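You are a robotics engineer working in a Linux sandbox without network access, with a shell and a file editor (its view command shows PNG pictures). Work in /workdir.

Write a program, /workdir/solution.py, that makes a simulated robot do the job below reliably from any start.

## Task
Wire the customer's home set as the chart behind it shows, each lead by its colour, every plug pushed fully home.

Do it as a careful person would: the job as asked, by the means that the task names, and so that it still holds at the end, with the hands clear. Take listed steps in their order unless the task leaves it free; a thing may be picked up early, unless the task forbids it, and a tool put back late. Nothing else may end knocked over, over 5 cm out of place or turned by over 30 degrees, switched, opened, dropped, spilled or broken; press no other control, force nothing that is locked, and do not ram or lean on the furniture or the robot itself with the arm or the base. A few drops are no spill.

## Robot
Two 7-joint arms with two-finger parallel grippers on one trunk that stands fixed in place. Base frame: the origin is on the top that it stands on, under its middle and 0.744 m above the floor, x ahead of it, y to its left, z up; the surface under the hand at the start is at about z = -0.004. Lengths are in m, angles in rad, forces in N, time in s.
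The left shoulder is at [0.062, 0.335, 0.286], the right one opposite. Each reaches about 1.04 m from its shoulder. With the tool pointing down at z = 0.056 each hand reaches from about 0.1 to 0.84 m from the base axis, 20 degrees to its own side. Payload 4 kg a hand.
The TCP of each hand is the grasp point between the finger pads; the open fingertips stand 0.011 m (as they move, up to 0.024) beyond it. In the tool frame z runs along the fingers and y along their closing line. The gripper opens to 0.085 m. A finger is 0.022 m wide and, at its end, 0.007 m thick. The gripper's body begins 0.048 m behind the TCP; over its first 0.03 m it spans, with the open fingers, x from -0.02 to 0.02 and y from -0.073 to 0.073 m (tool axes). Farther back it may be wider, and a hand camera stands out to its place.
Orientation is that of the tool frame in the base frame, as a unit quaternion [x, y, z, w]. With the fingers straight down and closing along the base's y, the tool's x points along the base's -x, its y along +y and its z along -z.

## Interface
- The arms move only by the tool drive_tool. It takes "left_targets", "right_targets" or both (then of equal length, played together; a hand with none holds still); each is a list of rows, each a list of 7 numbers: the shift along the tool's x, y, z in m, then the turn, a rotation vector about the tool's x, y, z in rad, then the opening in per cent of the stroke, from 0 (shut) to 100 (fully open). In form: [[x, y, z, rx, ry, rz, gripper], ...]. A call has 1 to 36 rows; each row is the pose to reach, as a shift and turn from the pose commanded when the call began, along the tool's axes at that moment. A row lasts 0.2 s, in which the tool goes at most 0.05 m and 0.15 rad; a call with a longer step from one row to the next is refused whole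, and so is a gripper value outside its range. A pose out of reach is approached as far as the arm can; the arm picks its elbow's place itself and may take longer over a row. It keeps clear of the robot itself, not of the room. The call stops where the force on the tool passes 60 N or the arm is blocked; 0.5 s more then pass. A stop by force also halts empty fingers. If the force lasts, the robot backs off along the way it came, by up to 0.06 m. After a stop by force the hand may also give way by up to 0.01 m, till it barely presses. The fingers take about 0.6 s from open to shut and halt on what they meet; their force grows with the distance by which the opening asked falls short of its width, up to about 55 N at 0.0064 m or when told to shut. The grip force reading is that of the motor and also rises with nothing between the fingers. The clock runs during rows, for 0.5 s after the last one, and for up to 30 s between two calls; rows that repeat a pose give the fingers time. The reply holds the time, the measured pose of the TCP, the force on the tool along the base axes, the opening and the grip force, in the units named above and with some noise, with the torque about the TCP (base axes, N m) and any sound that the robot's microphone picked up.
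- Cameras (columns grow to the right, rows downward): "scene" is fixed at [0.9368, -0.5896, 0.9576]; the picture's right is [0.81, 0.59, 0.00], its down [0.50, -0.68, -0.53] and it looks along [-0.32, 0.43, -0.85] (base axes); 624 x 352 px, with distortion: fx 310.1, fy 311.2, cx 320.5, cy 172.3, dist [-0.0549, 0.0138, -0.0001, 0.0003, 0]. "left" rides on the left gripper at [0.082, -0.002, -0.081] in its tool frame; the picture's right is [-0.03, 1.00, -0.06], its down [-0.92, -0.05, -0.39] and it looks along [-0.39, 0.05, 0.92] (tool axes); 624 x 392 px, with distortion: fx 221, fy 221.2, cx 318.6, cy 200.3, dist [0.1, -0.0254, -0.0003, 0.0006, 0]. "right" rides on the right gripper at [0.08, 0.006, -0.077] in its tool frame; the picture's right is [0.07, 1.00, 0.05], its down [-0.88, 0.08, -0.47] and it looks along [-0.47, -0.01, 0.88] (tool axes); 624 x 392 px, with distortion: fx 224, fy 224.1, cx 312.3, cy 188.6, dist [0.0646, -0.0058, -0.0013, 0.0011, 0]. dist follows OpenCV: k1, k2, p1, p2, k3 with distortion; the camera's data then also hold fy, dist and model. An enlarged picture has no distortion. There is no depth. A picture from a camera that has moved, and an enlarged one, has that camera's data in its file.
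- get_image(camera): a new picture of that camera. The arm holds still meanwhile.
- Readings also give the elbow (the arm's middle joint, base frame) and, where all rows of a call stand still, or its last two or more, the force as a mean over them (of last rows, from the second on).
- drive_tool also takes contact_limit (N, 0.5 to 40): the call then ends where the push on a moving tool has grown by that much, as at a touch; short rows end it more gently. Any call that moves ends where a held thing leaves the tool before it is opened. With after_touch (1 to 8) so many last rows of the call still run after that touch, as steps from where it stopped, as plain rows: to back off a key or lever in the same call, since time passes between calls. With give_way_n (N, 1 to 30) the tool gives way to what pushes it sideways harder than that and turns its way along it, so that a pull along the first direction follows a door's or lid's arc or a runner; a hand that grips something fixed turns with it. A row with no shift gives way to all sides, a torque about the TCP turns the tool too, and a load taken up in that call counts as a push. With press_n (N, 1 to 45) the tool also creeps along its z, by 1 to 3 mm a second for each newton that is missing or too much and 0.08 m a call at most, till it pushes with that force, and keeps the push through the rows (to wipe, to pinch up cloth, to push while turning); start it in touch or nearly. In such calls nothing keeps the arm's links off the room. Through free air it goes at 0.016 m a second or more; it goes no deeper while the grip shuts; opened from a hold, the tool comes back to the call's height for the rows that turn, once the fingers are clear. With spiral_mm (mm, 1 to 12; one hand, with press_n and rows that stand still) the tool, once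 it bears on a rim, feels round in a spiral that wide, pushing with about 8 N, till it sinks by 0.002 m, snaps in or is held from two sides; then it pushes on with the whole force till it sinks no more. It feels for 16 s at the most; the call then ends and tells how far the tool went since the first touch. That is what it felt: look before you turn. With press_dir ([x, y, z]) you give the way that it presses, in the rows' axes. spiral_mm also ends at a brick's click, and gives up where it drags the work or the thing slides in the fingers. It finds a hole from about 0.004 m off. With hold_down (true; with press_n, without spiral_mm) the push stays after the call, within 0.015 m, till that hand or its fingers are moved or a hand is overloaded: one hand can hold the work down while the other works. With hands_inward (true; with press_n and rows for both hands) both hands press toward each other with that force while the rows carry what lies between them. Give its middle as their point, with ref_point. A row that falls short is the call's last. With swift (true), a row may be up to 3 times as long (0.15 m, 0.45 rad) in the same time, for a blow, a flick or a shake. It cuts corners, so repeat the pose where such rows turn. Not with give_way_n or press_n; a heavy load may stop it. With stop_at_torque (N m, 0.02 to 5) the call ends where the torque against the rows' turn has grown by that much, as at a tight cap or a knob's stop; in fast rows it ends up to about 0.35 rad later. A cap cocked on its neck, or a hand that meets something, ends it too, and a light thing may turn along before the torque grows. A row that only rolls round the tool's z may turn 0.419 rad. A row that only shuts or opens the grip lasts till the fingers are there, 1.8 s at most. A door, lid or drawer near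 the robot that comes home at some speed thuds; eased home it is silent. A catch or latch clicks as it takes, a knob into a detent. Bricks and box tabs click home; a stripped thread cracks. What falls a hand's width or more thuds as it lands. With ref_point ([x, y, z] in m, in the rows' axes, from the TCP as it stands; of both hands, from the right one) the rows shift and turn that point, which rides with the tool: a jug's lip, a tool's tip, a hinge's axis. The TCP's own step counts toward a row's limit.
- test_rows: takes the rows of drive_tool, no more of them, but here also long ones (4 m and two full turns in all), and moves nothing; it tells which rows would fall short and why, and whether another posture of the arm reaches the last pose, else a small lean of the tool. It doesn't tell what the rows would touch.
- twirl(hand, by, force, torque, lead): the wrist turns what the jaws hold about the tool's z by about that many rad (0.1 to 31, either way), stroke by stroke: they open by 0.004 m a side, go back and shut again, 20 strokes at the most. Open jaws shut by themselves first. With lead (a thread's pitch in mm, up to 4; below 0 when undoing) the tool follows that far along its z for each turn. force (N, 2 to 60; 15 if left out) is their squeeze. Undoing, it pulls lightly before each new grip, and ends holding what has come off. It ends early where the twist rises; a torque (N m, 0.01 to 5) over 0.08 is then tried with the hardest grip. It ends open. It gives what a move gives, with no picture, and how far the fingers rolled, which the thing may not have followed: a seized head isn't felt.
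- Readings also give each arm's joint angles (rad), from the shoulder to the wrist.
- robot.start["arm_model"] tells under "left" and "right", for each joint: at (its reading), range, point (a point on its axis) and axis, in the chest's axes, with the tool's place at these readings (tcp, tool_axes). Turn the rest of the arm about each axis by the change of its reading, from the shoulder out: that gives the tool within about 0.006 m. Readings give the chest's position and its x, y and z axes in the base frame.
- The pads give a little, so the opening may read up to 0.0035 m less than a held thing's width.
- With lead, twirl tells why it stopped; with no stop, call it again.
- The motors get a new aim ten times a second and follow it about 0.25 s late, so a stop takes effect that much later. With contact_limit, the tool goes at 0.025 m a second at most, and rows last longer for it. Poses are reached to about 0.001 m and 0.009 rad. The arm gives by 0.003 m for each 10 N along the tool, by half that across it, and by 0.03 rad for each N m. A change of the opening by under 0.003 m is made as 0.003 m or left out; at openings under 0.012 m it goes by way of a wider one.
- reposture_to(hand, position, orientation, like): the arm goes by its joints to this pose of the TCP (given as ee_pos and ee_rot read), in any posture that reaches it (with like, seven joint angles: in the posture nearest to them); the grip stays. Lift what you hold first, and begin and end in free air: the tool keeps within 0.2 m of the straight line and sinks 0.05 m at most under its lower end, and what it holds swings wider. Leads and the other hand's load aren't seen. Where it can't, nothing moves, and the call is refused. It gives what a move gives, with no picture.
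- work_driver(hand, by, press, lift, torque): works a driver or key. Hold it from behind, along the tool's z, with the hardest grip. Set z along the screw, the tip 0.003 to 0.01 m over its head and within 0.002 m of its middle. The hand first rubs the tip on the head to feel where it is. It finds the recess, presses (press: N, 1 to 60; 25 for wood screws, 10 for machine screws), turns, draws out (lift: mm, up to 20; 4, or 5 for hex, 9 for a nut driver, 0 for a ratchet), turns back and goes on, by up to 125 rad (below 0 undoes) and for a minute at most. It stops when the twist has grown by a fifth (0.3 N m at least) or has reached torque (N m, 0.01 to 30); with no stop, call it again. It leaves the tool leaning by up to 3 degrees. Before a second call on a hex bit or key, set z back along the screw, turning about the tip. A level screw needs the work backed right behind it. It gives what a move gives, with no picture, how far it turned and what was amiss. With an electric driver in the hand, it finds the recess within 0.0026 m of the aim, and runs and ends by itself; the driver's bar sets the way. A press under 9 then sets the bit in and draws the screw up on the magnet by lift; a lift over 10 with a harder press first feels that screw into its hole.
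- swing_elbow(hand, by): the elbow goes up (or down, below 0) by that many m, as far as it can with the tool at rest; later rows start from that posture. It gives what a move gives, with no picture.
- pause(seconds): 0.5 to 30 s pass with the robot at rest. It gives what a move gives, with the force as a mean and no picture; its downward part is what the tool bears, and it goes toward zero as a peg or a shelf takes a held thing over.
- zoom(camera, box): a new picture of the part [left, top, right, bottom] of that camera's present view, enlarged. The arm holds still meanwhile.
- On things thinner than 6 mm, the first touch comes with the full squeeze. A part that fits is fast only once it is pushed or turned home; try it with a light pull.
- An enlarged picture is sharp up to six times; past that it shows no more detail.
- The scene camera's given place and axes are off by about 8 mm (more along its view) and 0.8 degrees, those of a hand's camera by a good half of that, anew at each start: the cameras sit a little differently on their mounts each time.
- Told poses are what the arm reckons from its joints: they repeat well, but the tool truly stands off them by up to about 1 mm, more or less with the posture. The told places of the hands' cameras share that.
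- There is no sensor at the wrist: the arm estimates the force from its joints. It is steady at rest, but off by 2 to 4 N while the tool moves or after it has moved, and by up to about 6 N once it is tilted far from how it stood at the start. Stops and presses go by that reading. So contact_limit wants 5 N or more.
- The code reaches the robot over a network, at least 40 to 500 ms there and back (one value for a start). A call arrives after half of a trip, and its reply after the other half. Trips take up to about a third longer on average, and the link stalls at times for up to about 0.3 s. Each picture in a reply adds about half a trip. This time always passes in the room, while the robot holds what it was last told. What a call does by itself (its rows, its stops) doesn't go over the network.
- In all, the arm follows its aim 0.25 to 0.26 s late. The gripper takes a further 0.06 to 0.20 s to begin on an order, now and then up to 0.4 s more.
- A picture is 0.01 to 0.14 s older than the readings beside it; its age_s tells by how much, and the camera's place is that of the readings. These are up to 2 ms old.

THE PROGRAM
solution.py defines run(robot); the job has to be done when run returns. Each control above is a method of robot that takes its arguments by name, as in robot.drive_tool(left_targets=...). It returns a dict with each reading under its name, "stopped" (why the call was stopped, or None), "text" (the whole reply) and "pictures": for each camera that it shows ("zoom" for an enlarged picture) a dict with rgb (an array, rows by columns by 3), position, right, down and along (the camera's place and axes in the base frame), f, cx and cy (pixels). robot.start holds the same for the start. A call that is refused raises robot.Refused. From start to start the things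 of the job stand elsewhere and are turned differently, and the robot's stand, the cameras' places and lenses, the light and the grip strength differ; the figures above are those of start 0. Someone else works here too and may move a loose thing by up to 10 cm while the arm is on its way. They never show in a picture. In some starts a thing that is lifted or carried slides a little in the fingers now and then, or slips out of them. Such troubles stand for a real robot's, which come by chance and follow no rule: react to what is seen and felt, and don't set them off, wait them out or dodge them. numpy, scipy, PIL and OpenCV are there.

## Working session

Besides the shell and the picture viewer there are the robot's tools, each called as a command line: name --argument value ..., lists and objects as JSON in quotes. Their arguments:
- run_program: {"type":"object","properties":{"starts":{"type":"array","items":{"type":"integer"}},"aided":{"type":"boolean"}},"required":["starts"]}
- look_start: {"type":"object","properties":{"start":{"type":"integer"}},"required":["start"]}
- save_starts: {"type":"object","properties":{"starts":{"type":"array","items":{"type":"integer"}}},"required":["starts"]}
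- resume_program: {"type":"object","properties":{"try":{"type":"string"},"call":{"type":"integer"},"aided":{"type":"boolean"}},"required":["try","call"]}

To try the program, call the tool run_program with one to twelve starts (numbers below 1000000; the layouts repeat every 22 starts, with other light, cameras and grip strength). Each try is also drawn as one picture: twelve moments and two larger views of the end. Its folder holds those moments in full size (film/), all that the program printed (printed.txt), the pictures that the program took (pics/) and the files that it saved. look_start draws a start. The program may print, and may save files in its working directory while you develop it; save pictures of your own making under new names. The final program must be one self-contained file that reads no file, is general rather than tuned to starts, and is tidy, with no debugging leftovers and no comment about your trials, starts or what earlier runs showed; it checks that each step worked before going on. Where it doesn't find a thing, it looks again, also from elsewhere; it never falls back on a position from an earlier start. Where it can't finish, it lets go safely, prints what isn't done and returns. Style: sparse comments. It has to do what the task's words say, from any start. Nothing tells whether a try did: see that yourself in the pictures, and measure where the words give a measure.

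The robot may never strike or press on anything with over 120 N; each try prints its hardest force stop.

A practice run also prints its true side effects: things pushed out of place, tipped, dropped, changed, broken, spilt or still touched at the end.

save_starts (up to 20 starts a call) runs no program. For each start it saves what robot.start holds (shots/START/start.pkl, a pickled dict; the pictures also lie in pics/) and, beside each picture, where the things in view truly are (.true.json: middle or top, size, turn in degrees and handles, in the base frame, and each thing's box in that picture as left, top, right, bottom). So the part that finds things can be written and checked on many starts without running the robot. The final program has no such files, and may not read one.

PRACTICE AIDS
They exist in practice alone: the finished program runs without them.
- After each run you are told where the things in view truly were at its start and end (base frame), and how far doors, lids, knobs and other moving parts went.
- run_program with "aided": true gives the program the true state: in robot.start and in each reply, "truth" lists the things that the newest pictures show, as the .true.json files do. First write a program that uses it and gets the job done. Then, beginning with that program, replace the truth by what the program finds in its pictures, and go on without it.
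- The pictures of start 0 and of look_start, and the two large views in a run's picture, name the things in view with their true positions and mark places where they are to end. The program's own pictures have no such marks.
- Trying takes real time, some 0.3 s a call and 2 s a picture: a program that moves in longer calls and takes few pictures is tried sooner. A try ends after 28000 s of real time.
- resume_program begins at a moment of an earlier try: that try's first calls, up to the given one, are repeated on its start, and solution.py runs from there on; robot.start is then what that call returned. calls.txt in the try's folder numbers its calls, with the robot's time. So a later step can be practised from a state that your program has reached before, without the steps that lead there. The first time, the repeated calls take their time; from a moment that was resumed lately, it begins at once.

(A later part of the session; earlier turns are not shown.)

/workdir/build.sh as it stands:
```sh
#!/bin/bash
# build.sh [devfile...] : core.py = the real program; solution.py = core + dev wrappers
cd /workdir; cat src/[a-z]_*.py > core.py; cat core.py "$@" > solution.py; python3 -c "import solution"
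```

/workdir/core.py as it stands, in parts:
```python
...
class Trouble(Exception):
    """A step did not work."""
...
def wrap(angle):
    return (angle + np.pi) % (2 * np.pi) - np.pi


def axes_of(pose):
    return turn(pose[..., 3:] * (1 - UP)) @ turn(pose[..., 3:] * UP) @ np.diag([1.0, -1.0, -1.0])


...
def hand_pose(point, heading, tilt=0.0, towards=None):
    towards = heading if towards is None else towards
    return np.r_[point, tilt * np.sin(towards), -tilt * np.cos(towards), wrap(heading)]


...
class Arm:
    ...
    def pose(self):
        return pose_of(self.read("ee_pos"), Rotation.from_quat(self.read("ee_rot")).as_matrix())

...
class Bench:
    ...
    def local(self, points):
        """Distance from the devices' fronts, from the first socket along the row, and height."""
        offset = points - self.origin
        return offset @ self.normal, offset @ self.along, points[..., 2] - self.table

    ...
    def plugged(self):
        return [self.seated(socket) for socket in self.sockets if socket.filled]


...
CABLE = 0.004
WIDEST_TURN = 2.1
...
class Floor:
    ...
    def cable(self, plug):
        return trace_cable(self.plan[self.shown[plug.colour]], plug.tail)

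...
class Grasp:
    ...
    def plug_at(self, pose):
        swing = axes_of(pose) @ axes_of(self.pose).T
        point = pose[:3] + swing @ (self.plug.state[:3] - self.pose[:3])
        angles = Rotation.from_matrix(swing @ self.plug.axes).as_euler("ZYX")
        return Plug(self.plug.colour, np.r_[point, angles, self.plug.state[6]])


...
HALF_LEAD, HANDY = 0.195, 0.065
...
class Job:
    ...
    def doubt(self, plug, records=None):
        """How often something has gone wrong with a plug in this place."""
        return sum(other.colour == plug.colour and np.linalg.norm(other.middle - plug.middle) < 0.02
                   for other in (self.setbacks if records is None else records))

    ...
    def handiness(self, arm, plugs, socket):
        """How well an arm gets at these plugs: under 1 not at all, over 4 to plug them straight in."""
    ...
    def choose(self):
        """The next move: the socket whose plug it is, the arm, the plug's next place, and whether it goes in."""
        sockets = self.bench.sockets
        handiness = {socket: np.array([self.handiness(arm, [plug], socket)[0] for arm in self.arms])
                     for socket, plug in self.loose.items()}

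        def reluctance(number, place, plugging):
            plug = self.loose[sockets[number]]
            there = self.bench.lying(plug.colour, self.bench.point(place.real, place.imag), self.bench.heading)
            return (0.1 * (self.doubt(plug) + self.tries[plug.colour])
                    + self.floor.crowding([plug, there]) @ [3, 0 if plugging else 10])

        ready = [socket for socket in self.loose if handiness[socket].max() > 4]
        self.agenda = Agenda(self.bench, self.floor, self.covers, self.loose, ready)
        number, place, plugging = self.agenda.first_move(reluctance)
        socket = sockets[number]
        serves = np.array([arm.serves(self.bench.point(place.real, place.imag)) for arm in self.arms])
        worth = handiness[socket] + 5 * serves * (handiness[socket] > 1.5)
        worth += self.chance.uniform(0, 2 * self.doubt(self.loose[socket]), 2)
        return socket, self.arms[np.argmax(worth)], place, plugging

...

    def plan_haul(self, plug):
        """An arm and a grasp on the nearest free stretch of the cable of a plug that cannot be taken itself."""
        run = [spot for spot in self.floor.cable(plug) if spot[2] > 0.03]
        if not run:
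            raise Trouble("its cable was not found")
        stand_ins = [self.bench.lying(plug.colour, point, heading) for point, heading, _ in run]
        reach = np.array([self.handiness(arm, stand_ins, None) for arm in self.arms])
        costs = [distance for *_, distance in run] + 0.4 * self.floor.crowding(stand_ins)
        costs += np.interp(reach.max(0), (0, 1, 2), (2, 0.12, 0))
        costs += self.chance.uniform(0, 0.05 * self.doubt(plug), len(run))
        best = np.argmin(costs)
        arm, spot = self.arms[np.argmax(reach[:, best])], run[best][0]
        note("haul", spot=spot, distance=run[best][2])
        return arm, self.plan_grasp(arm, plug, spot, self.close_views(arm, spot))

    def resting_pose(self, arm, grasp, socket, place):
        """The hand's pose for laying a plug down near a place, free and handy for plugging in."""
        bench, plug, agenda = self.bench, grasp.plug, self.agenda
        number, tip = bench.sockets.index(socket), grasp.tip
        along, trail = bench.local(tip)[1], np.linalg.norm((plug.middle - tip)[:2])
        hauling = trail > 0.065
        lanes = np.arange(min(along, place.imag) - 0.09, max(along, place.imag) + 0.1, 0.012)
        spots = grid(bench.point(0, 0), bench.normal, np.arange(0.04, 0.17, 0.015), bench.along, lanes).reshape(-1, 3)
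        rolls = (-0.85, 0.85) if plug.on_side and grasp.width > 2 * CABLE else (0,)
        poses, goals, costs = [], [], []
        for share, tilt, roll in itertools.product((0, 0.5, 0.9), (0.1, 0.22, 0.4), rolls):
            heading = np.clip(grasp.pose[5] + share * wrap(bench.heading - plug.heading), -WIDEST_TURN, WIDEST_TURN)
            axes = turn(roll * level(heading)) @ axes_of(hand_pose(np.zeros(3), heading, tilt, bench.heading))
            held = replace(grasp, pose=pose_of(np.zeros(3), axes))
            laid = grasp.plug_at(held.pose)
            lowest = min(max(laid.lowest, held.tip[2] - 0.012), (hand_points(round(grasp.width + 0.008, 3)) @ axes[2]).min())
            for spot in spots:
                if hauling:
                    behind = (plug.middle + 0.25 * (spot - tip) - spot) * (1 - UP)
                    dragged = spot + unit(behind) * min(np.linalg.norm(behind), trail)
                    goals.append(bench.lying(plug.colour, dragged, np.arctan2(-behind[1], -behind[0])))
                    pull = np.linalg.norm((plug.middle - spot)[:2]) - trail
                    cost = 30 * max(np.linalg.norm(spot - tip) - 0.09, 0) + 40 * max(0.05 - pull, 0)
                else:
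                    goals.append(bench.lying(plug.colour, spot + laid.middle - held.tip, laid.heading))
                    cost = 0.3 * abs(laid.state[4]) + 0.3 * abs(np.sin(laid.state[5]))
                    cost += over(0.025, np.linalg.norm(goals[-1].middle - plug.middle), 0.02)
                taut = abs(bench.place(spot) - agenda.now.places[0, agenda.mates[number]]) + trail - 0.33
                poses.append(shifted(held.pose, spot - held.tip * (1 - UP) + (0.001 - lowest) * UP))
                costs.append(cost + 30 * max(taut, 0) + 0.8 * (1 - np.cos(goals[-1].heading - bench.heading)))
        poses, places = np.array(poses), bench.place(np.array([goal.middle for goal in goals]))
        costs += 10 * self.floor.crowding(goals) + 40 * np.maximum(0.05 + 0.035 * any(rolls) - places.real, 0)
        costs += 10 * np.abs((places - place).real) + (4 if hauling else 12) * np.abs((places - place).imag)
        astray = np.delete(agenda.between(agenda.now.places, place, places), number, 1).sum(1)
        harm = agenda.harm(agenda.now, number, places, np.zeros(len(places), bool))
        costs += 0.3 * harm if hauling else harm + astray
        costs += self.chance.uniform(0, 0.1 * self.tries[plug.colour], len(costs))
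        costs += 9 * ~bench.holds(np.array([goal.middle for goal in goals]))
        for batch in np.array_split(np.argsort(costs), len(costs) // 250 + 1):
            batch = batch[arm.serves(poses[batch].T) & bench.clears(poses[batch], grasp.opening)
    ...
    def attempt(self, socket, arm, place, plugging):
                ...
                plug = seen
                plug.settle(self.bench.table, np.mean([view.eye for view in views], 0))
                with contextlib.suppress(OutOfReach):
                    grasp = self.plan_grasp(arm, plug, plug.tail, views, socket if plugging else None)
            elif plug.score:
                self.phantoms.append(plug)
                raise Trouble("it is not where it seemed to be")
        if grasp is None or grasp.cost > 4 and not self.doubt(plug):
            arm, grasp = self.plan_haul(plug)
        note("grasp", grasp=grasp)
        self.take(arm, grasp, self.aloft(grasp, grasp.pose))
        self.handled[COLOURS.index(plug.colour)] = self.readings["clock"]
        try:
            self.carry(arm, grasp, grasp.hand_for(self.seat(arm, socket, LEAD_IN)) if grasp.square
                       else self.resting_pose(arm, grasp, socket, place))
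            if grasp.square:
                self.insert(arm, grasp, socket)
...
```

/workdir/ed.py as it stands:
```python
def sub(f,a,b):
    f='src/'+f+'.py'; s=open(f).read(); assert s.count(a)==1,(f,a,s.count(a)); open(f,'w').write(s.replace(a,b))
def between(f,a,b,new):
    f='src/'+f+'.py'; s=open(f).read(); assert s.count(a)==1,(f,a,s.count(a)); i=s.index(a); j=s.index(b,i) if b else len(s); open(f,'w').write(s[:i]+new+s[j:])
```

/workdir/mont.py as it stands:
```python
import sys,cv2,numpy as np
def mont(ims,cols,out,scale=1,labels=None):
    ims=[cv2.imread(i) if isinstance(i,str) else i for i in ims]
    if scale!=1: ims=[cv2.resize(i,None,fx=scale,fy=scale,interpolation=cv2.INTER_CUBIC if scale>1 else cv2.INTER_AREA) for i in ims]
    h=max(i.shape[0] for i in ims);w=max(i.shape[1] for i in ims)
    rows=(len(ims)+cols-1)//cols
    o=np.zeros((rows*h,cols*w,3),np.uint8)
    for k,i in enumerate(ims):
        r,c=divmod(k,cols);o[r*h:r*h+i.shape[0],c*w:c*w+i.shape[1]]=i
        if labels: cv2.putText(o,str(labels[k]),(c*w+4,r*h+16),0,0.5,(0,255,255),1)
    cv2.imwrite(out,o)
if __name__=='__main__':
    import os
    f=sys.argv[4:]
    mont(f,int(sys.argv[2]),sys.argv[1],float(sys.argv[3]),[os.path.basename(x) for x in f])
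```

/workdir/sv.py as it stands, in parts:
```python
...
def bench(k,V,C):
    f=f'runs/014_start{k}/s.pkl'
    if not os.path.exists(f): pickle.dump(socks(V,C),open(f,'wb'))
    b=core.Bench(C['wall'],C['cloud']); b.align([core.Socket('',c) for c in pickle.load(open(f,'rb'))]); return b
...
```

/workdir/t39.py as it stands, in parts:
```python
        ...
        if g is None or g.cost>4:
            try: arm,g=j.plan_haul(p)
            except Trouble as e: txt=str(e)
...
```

View /workdir/v/a.png

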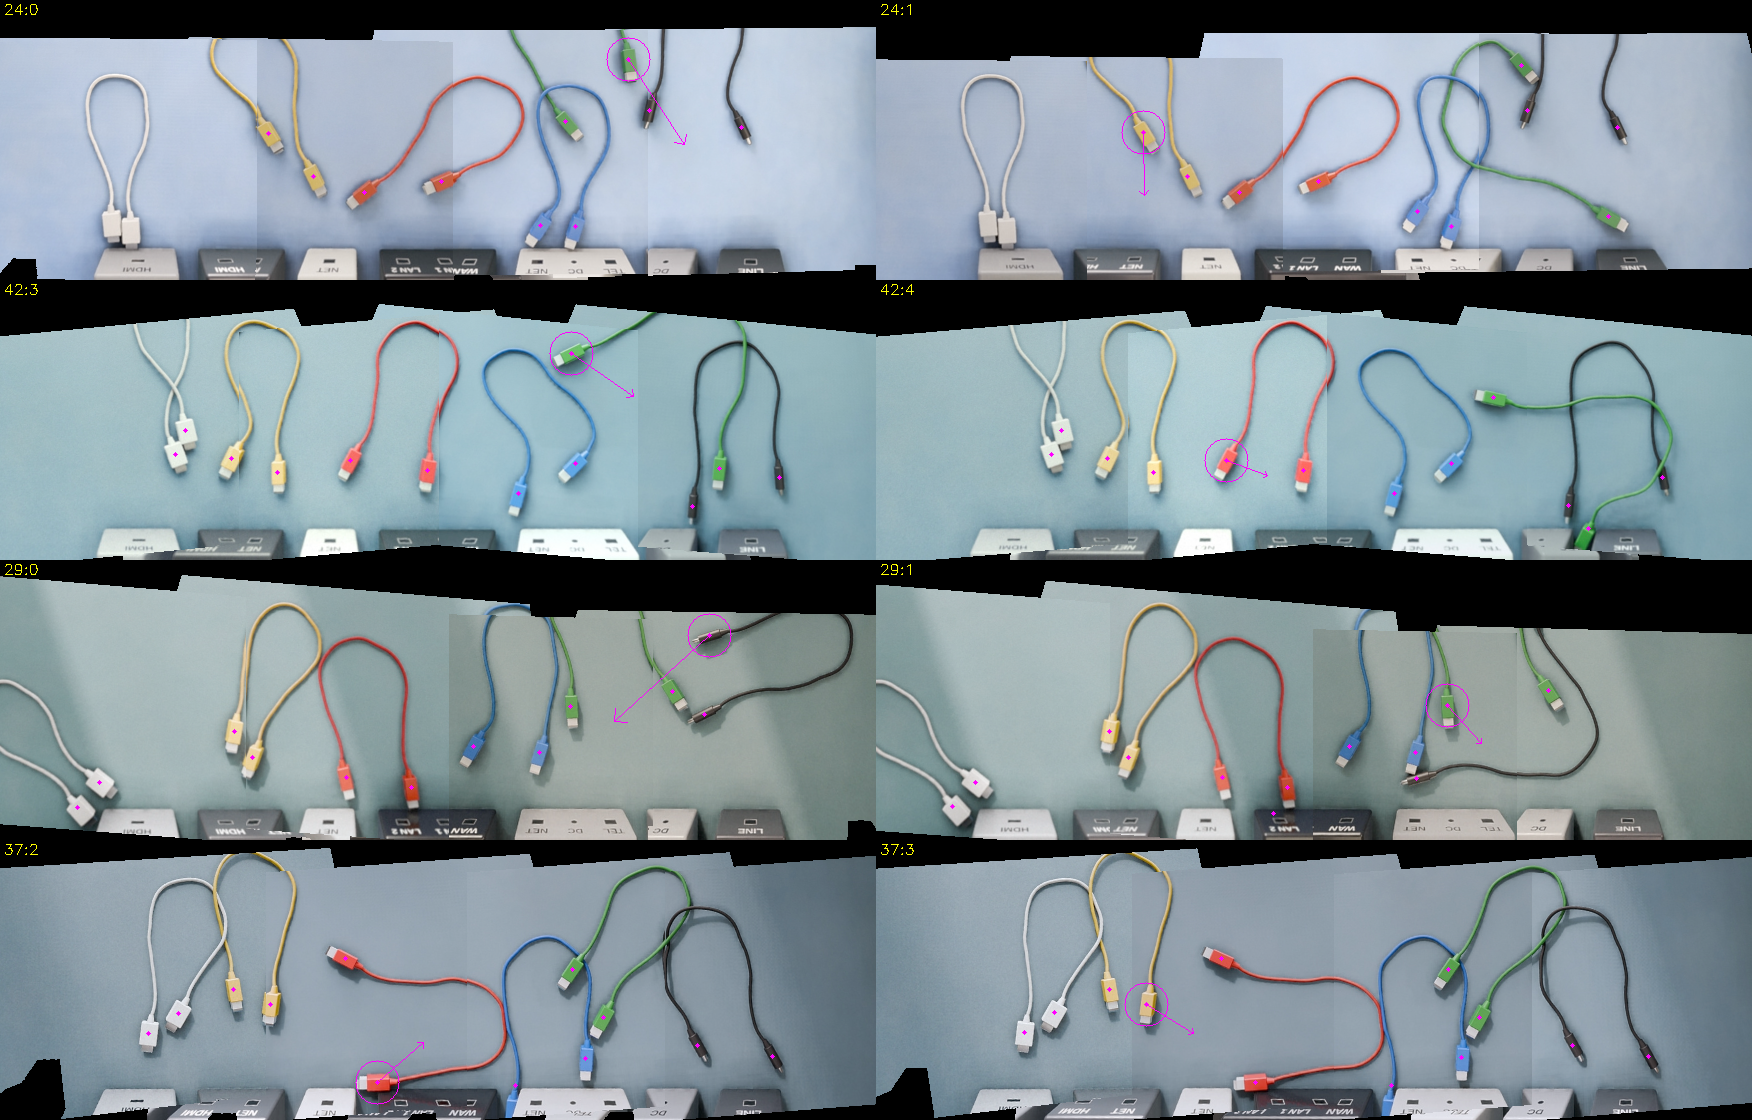

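```bash
cd /workdir && python rv.py 019_start24 019_start42 | cut -c1-150 | grep -E "==|green" | head -24; python ov.py 019:24:5,6,9,14 019:42:7,10,13,16
```

```text
== 019_start24 L2 cpu [333] t [2824.8] yel9:22 yel6:22 bla1:22 gre0:22 blu8:22 bla3:28 red5:22 red4:22 blu7:36 solution.py:90: RuntimeWarning: invalid
0 n89 miss2 r green(228,146|7) s0.8>0!59 i0.8 z6 st4(127,78|-146) c2.3 t0.55 HAUL780(166,229) w14.8
5 n256 miss2 r green(223,121|49) s0.7>0!0 i0.7 z6 st4(131,3|-127) c2.3 t0.35 HAUL200(161,241) w2.5
10 n416 miss3 r green(112,51|179) s0.8>0!0 i0.8 z6 st14(68,12|59) c1.7 t0.15 w14.4
13 n500 miss2 r green(127,-176|130) s0.8>2!163 i0.9 z6 st4(69,167|64) c3.4 t0.69 w2.2
16 n614 miss2 r green(122,42|93) s0.8>2!42 i0.8 z8 st4(39,45|7) c2.5 t0.28 w6.5
20 n750 miss2 r green(52,30|41) s0.7>2 i0.9 z12 st4(50,146|3) c2.1 t0.00 w3.2 !! the right arm was stopped: stopped in row 4 (right hand): th
21 n780 miss2 r green(72,22|81) s0.7>2 i0.8 z9 st4(60,141|7) c2.5 t0.08 w3.2
26 n950 miss2 r green(93,55|109) s0.8>2!55 i0.9 z9 st14(65,40|9) c2.5 t0.15 w14.4
27 n979 miss2 r green(79,46|128) s0.7>2!46 i0.9 z12 st4(60,139|12) c1.8 t0.00 w2.9 !! the right arm was stopped: stopped in row 7 (right hand): th
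28 n1006 miss2 r green(93,39|112) s0.8>2!39 i0.9 z9 st14(63,140|24) c1.7 t0.15 w14.8
29 n1035 miss2 r green(92,78|119) s0.8>2!38 i0.9 z11 st14(64,51|12) c1.2 t0.20 h0.92[-1.5,-0.5] w14.8
30 n1063 miss2 r green(63,54|56) s0.6>2 i0.7 z15 st4(60,163|5) c1.5 t0.08 w2.9 !! the right arm was stopped: stopped in row 4 (right hand): th
31 n1090 miss2 r green(70,65|56) s0.6>2 i0.5 z11 st4(59,172|5) c1.4 t0.08 h0.32[0.2,-0.6] !! it has moved
32 n1109 miss2 r green(69,66|60) s0.6>2 i0.6 z6 HAUL48(59,43) !! the fingers cannot get at it
33 n1126 miss2 r green(70,68|60) s0.5>2 i0.5 z6 HAUL50(81,133) !! the fingers cannot get at it
34 n1143 miss2 r green(68,66|61) s0.4>2 i0.5 z13 st4(40,152|5) c1.2 t0.08 h0.30[-0.4,0.4] !! it has moved
35 n1162 miss3 r green(26,165|40) s0.0>2!165 !! it is not where it seemed to be
36 n1179 miss3 r green(23,137|53) s0.0>2!157 !! it is not where it seemed to be
== 019_start42 L20 cpu [238] t [2186.2] blu8:22 red4:28 red5:22 blu7:22 yel6:22 yel9:16 whi10:22 whi11:28 bla3:36 bla1:28 gre2:28 solution.py:90: Runt
0 n89 r green(214,161|-21) s0.8>0!20 i0.8 z6 st14(73,36|-3) c2.3 t0.56 w14.8
3 n186 r green(212,214|-63) s0.8>2!153 i0.7 z7 st4(159,140|-125) c2.4 t0.68 HAUL1004(185,8) w2.4
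18 n717 r green(146,218|-61) s0.8>2!153 i0.8 z8 st14(63,149|-6) c2.4 t0.45 w14.5
20 n783 r green(26,80|38) s0.8>0!0 i0.8 z10 st14(62,12|2) c2.1 t0.08 w14.5 !! its lead is caught
```

View /workdir/v/a.png

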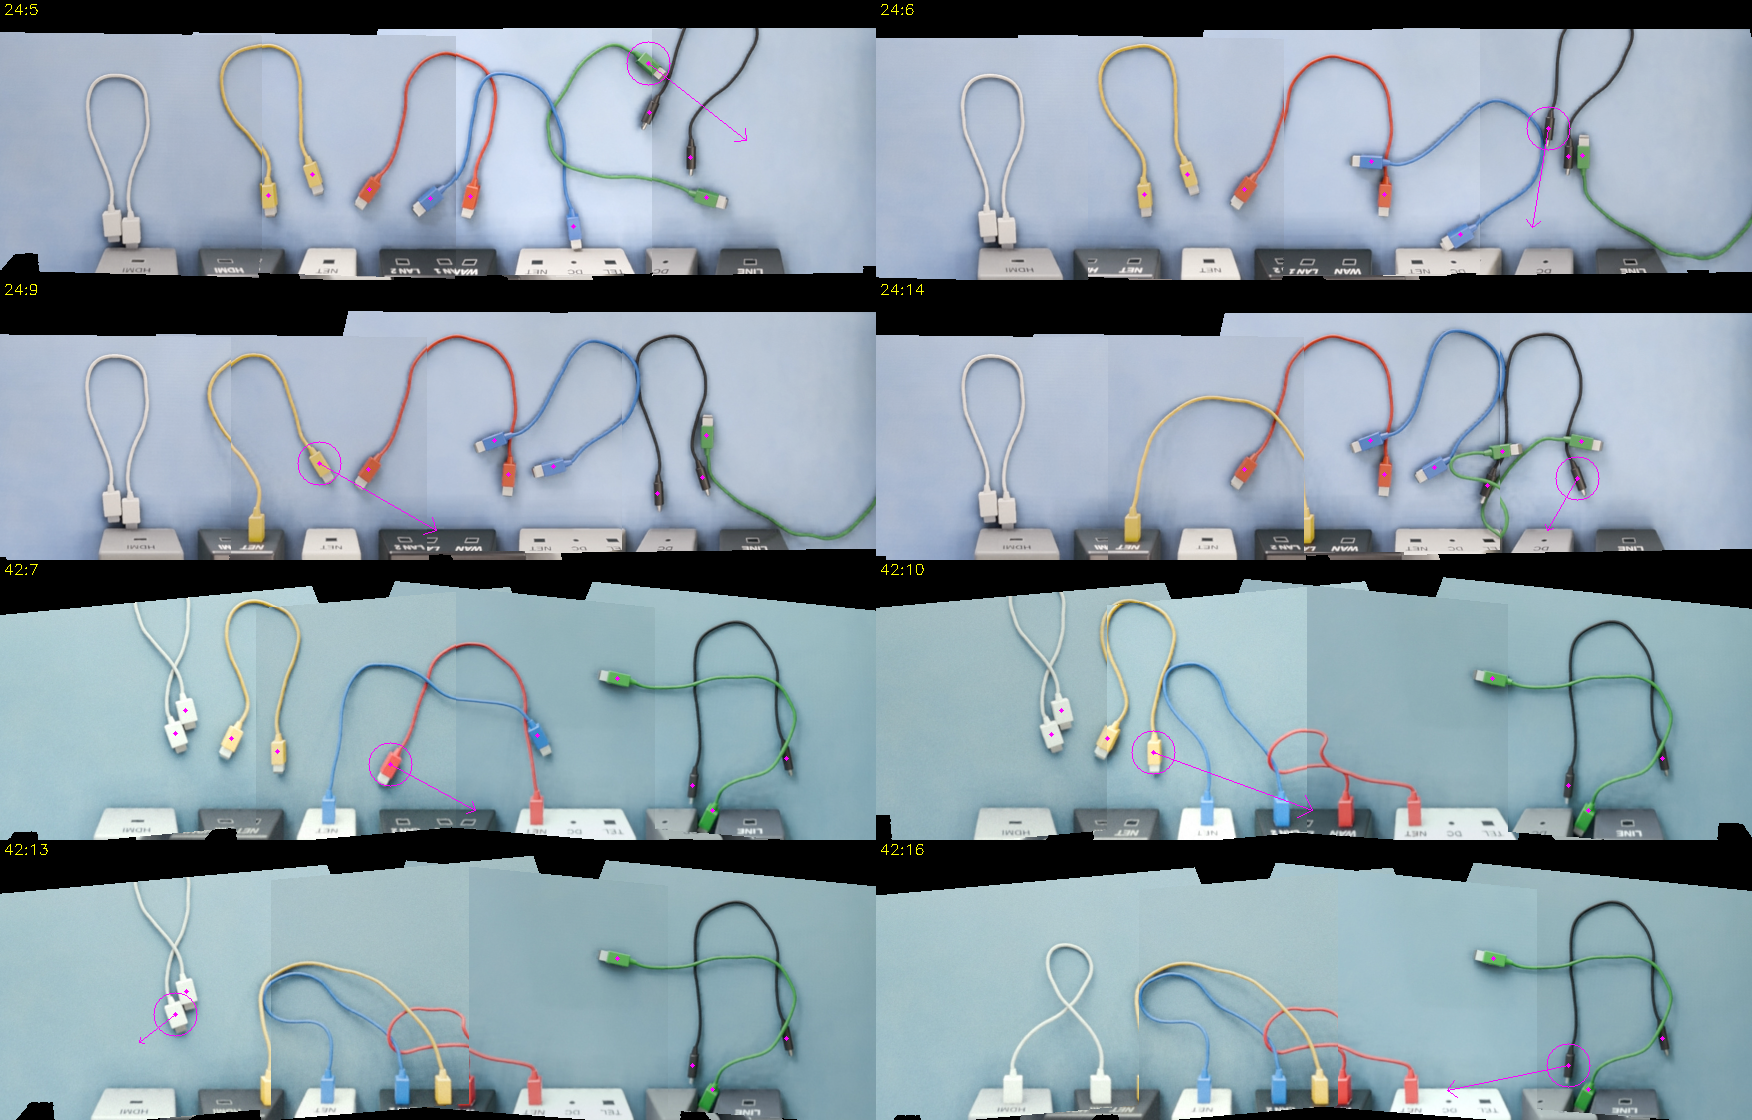

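```bash
cd /workdir && python - <<'EOF'
from ed import *
sub('i_job','''        socket = sockets[number]
        serves =''','''        socket, mate = sockets[number], sockets[self.agenda.mates[number]]
        if mate in self.loose and handiness[socket].max() < 0.5 < handiness[mate].max():
            out, along, _ = self.bench.local(self.loose[mate].middle)
            if out > 0.11 and not self.doubt(self.loose[mate]):
                socket, place, plugging = mate, HANDY + 1j * along, False
        serves =''')
between('i_job','    def plan_haul(self, plug):','        stand_ins =','''    def plan_haul(self, plug, socket):
        """An arm and a grasp on the nearest free stretch of the cable of a plug that cannot be taken itself."""
        run = self.floor.cable(plug)
        for mate in [self.loose[s] for s in self.loose if s is not socket] + self.bench.plugged():
            if mate.colour == plug.colour:
                run = [(point, heading, distance if distance < rest else 2 * HALF_LEAD - min(rest, HALF_LEAD))
                       for (point, heading, distance), (*_, rest) in zip(run, self.floor.cable(mate))]
        run = [spot for spot in run if spot[2] > 0.03]
        if not run:
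            raise Trouble("its cable was not found")
''')
sub('i_job','arm, grasp = self.plan_haul(plug)','arm, grasp = self.plan_haul(plug, socket)')
between('i_job','        rolls = (-0.85, 0.85) if','            lowest = min(','''        toppling = plug.on_side and grasp.width > 2 * CABLE
        swing = wrap(bench.heading - plug.heading)
        stances = [*itertools.product((0, swing / 2, 0.9 * swing), (0.1, 0.22, 0.4))]
        if toppling:
            stances += itertools.product((swing - 1.5, swing + 1.5), (0.7, 0.8, 0.9))
        poses, goals, costs = [], [], []
        for swing, tilt in stances:
            heading = np.clip(grasp.pose[5] + swing, -WIDEST_TURN, WIDEST_TURN)
            held = replace(grasp, pose=hand_pose(np.zeros(3), heading, tilt, bench.heading))
            axes, laid = axes_of(held.pose), grasp.plug_at(held.pose)
''')
sub('i_job','cost = 0.3 * abs(laid.state[4]) + 0.3 * abs(np.sin(laid.state[5]))','cost = 0.3 * abs(laid.state[4]) + (20 if toppling else 0.3) * abs(np.sin(laid.state[5]))')
sub('i_job','0.05 + 0.035 * any(rolls) - places.real','0.05 - places.real')
EOF
sed -i 's/j.plan_haul(p)/j.plan_haul(p,s)/' t39.py; ./build.sh devlog.py; python t39.py 019:24:0,5 019:42:3 019:37:2,33,38 019:29:0 019:43:0 019:32:21,24,39 019:31:18 019:25:19,27 019:28:19 019:22:7
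```

```text
24 0 gre (227,145|7) s0.81 (184,175|130)[ 0.   -0.4  -0.07] c4.4 w4 o22 x-8 z9.0 t0.52/0.00 ask-0.1  HAUL375 (183+242j) 5s
24 5 gre (223,122|49) s0.73 (154,163|140)[ 0.   -0.1   0.13] c2.3 w3 o10 x46 z4.2 t0.34/0.00 ask-0.7  HAUL149 (161+242j) 5s
42 3 gre (212,213|-64) s0.71 (179,162|-108)[ 0.02 -0.4   0.56] c2.3 w4 o10 x189 z6.1 t0.52/0.00 ask1.1  HAUL294 (186+8j) 5s
37 2 red (8,446|-88) s0.98 (54,410|-56)[-0.04 -0.22  0.71] c5.0 w3 o22 x148 z3.1 t-0.10/-0.00 ask1.0  HAUL67 (22+358j) 7s
37 33 blu (84,335|43) s0.92 (155,400|80)[-0.15 -0.89  1.34] c1.6 w12 o18 x18 z2.0 t0.15/0.00 ask0.0  4s
37 38 red (126,480|-90) s0.75 (76,448|-44)[-0.02 -0.1   1.29] c4.3 w14 o51 x3 z4.2 t0.34/0.00 ask2.2 the fingers cannot get at it HAUL263 (159+253j) 3s
29 0 the fingers cannot get at it HAUL249 (164-98j)
43 0 gre (211,116|77) s0.76 (149,167|136)[-0.02 -0.1   0.18] c3.8 w4 o10 x101 z2.7 t0.21/0.00 ask-1.0  HAUL334 (143+252j) 5s
32 21 red (70,317|28) s0.92 (156,325|83)[-0.02 -0.8   1.49] c1.9 w12 o23 x11 z5.1 t0.21/0.13 ask0.0  2s
32 24 blu (119,528|-124) s0.46 (70,451|-39)[-0.  -0.1  2.1] c2.1 w14 o30 x7 z5.2 t0.43/0.00 ask2.8  2s
32 39 red (25,368|8) s0.51 (60,328|-1)[-0.01 -0.4   0.4 ] c2.8 w3 o10 x68 z19.2 t0.43/-0.00 ask0.4  2s
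31 18 bla (74,208|-32) s0.77 (114,219|-2)[-0.01 -0.4  -0.39] c2.8 w11 o25 x29 z20.9 t0.08/0.00 ask-0.3  2s
25 19 blu (23,301|33) s0.91 (123,373|3)[-0.03 -0.4  -0.42] c5.6 w3 o30 x50 z0.4 t0.00/0.00 ask-0.4 the fingers cannot get at it HAUL195 (155+373j) 3s
25 27 blu (49,439|19) s0.91 SQ c0.3 w14 o23 x23 z8.1 t0.21/0.00 ask0.0  2s
28 19 red (26,509|-54) s0.60 (46,539|-28)[ 0.   -0.4   0.23] c2.7 w4 o22 x72 z2.0 t0.15/0.00 ask0.7  2s
22 7 blu (41,255|51) s0.57 (130,294|5)[ 0.02 -0.4   0.19] c2.1 w3 o16 x43 z2.0 t0.08/0.00 ask0.1  2s
```

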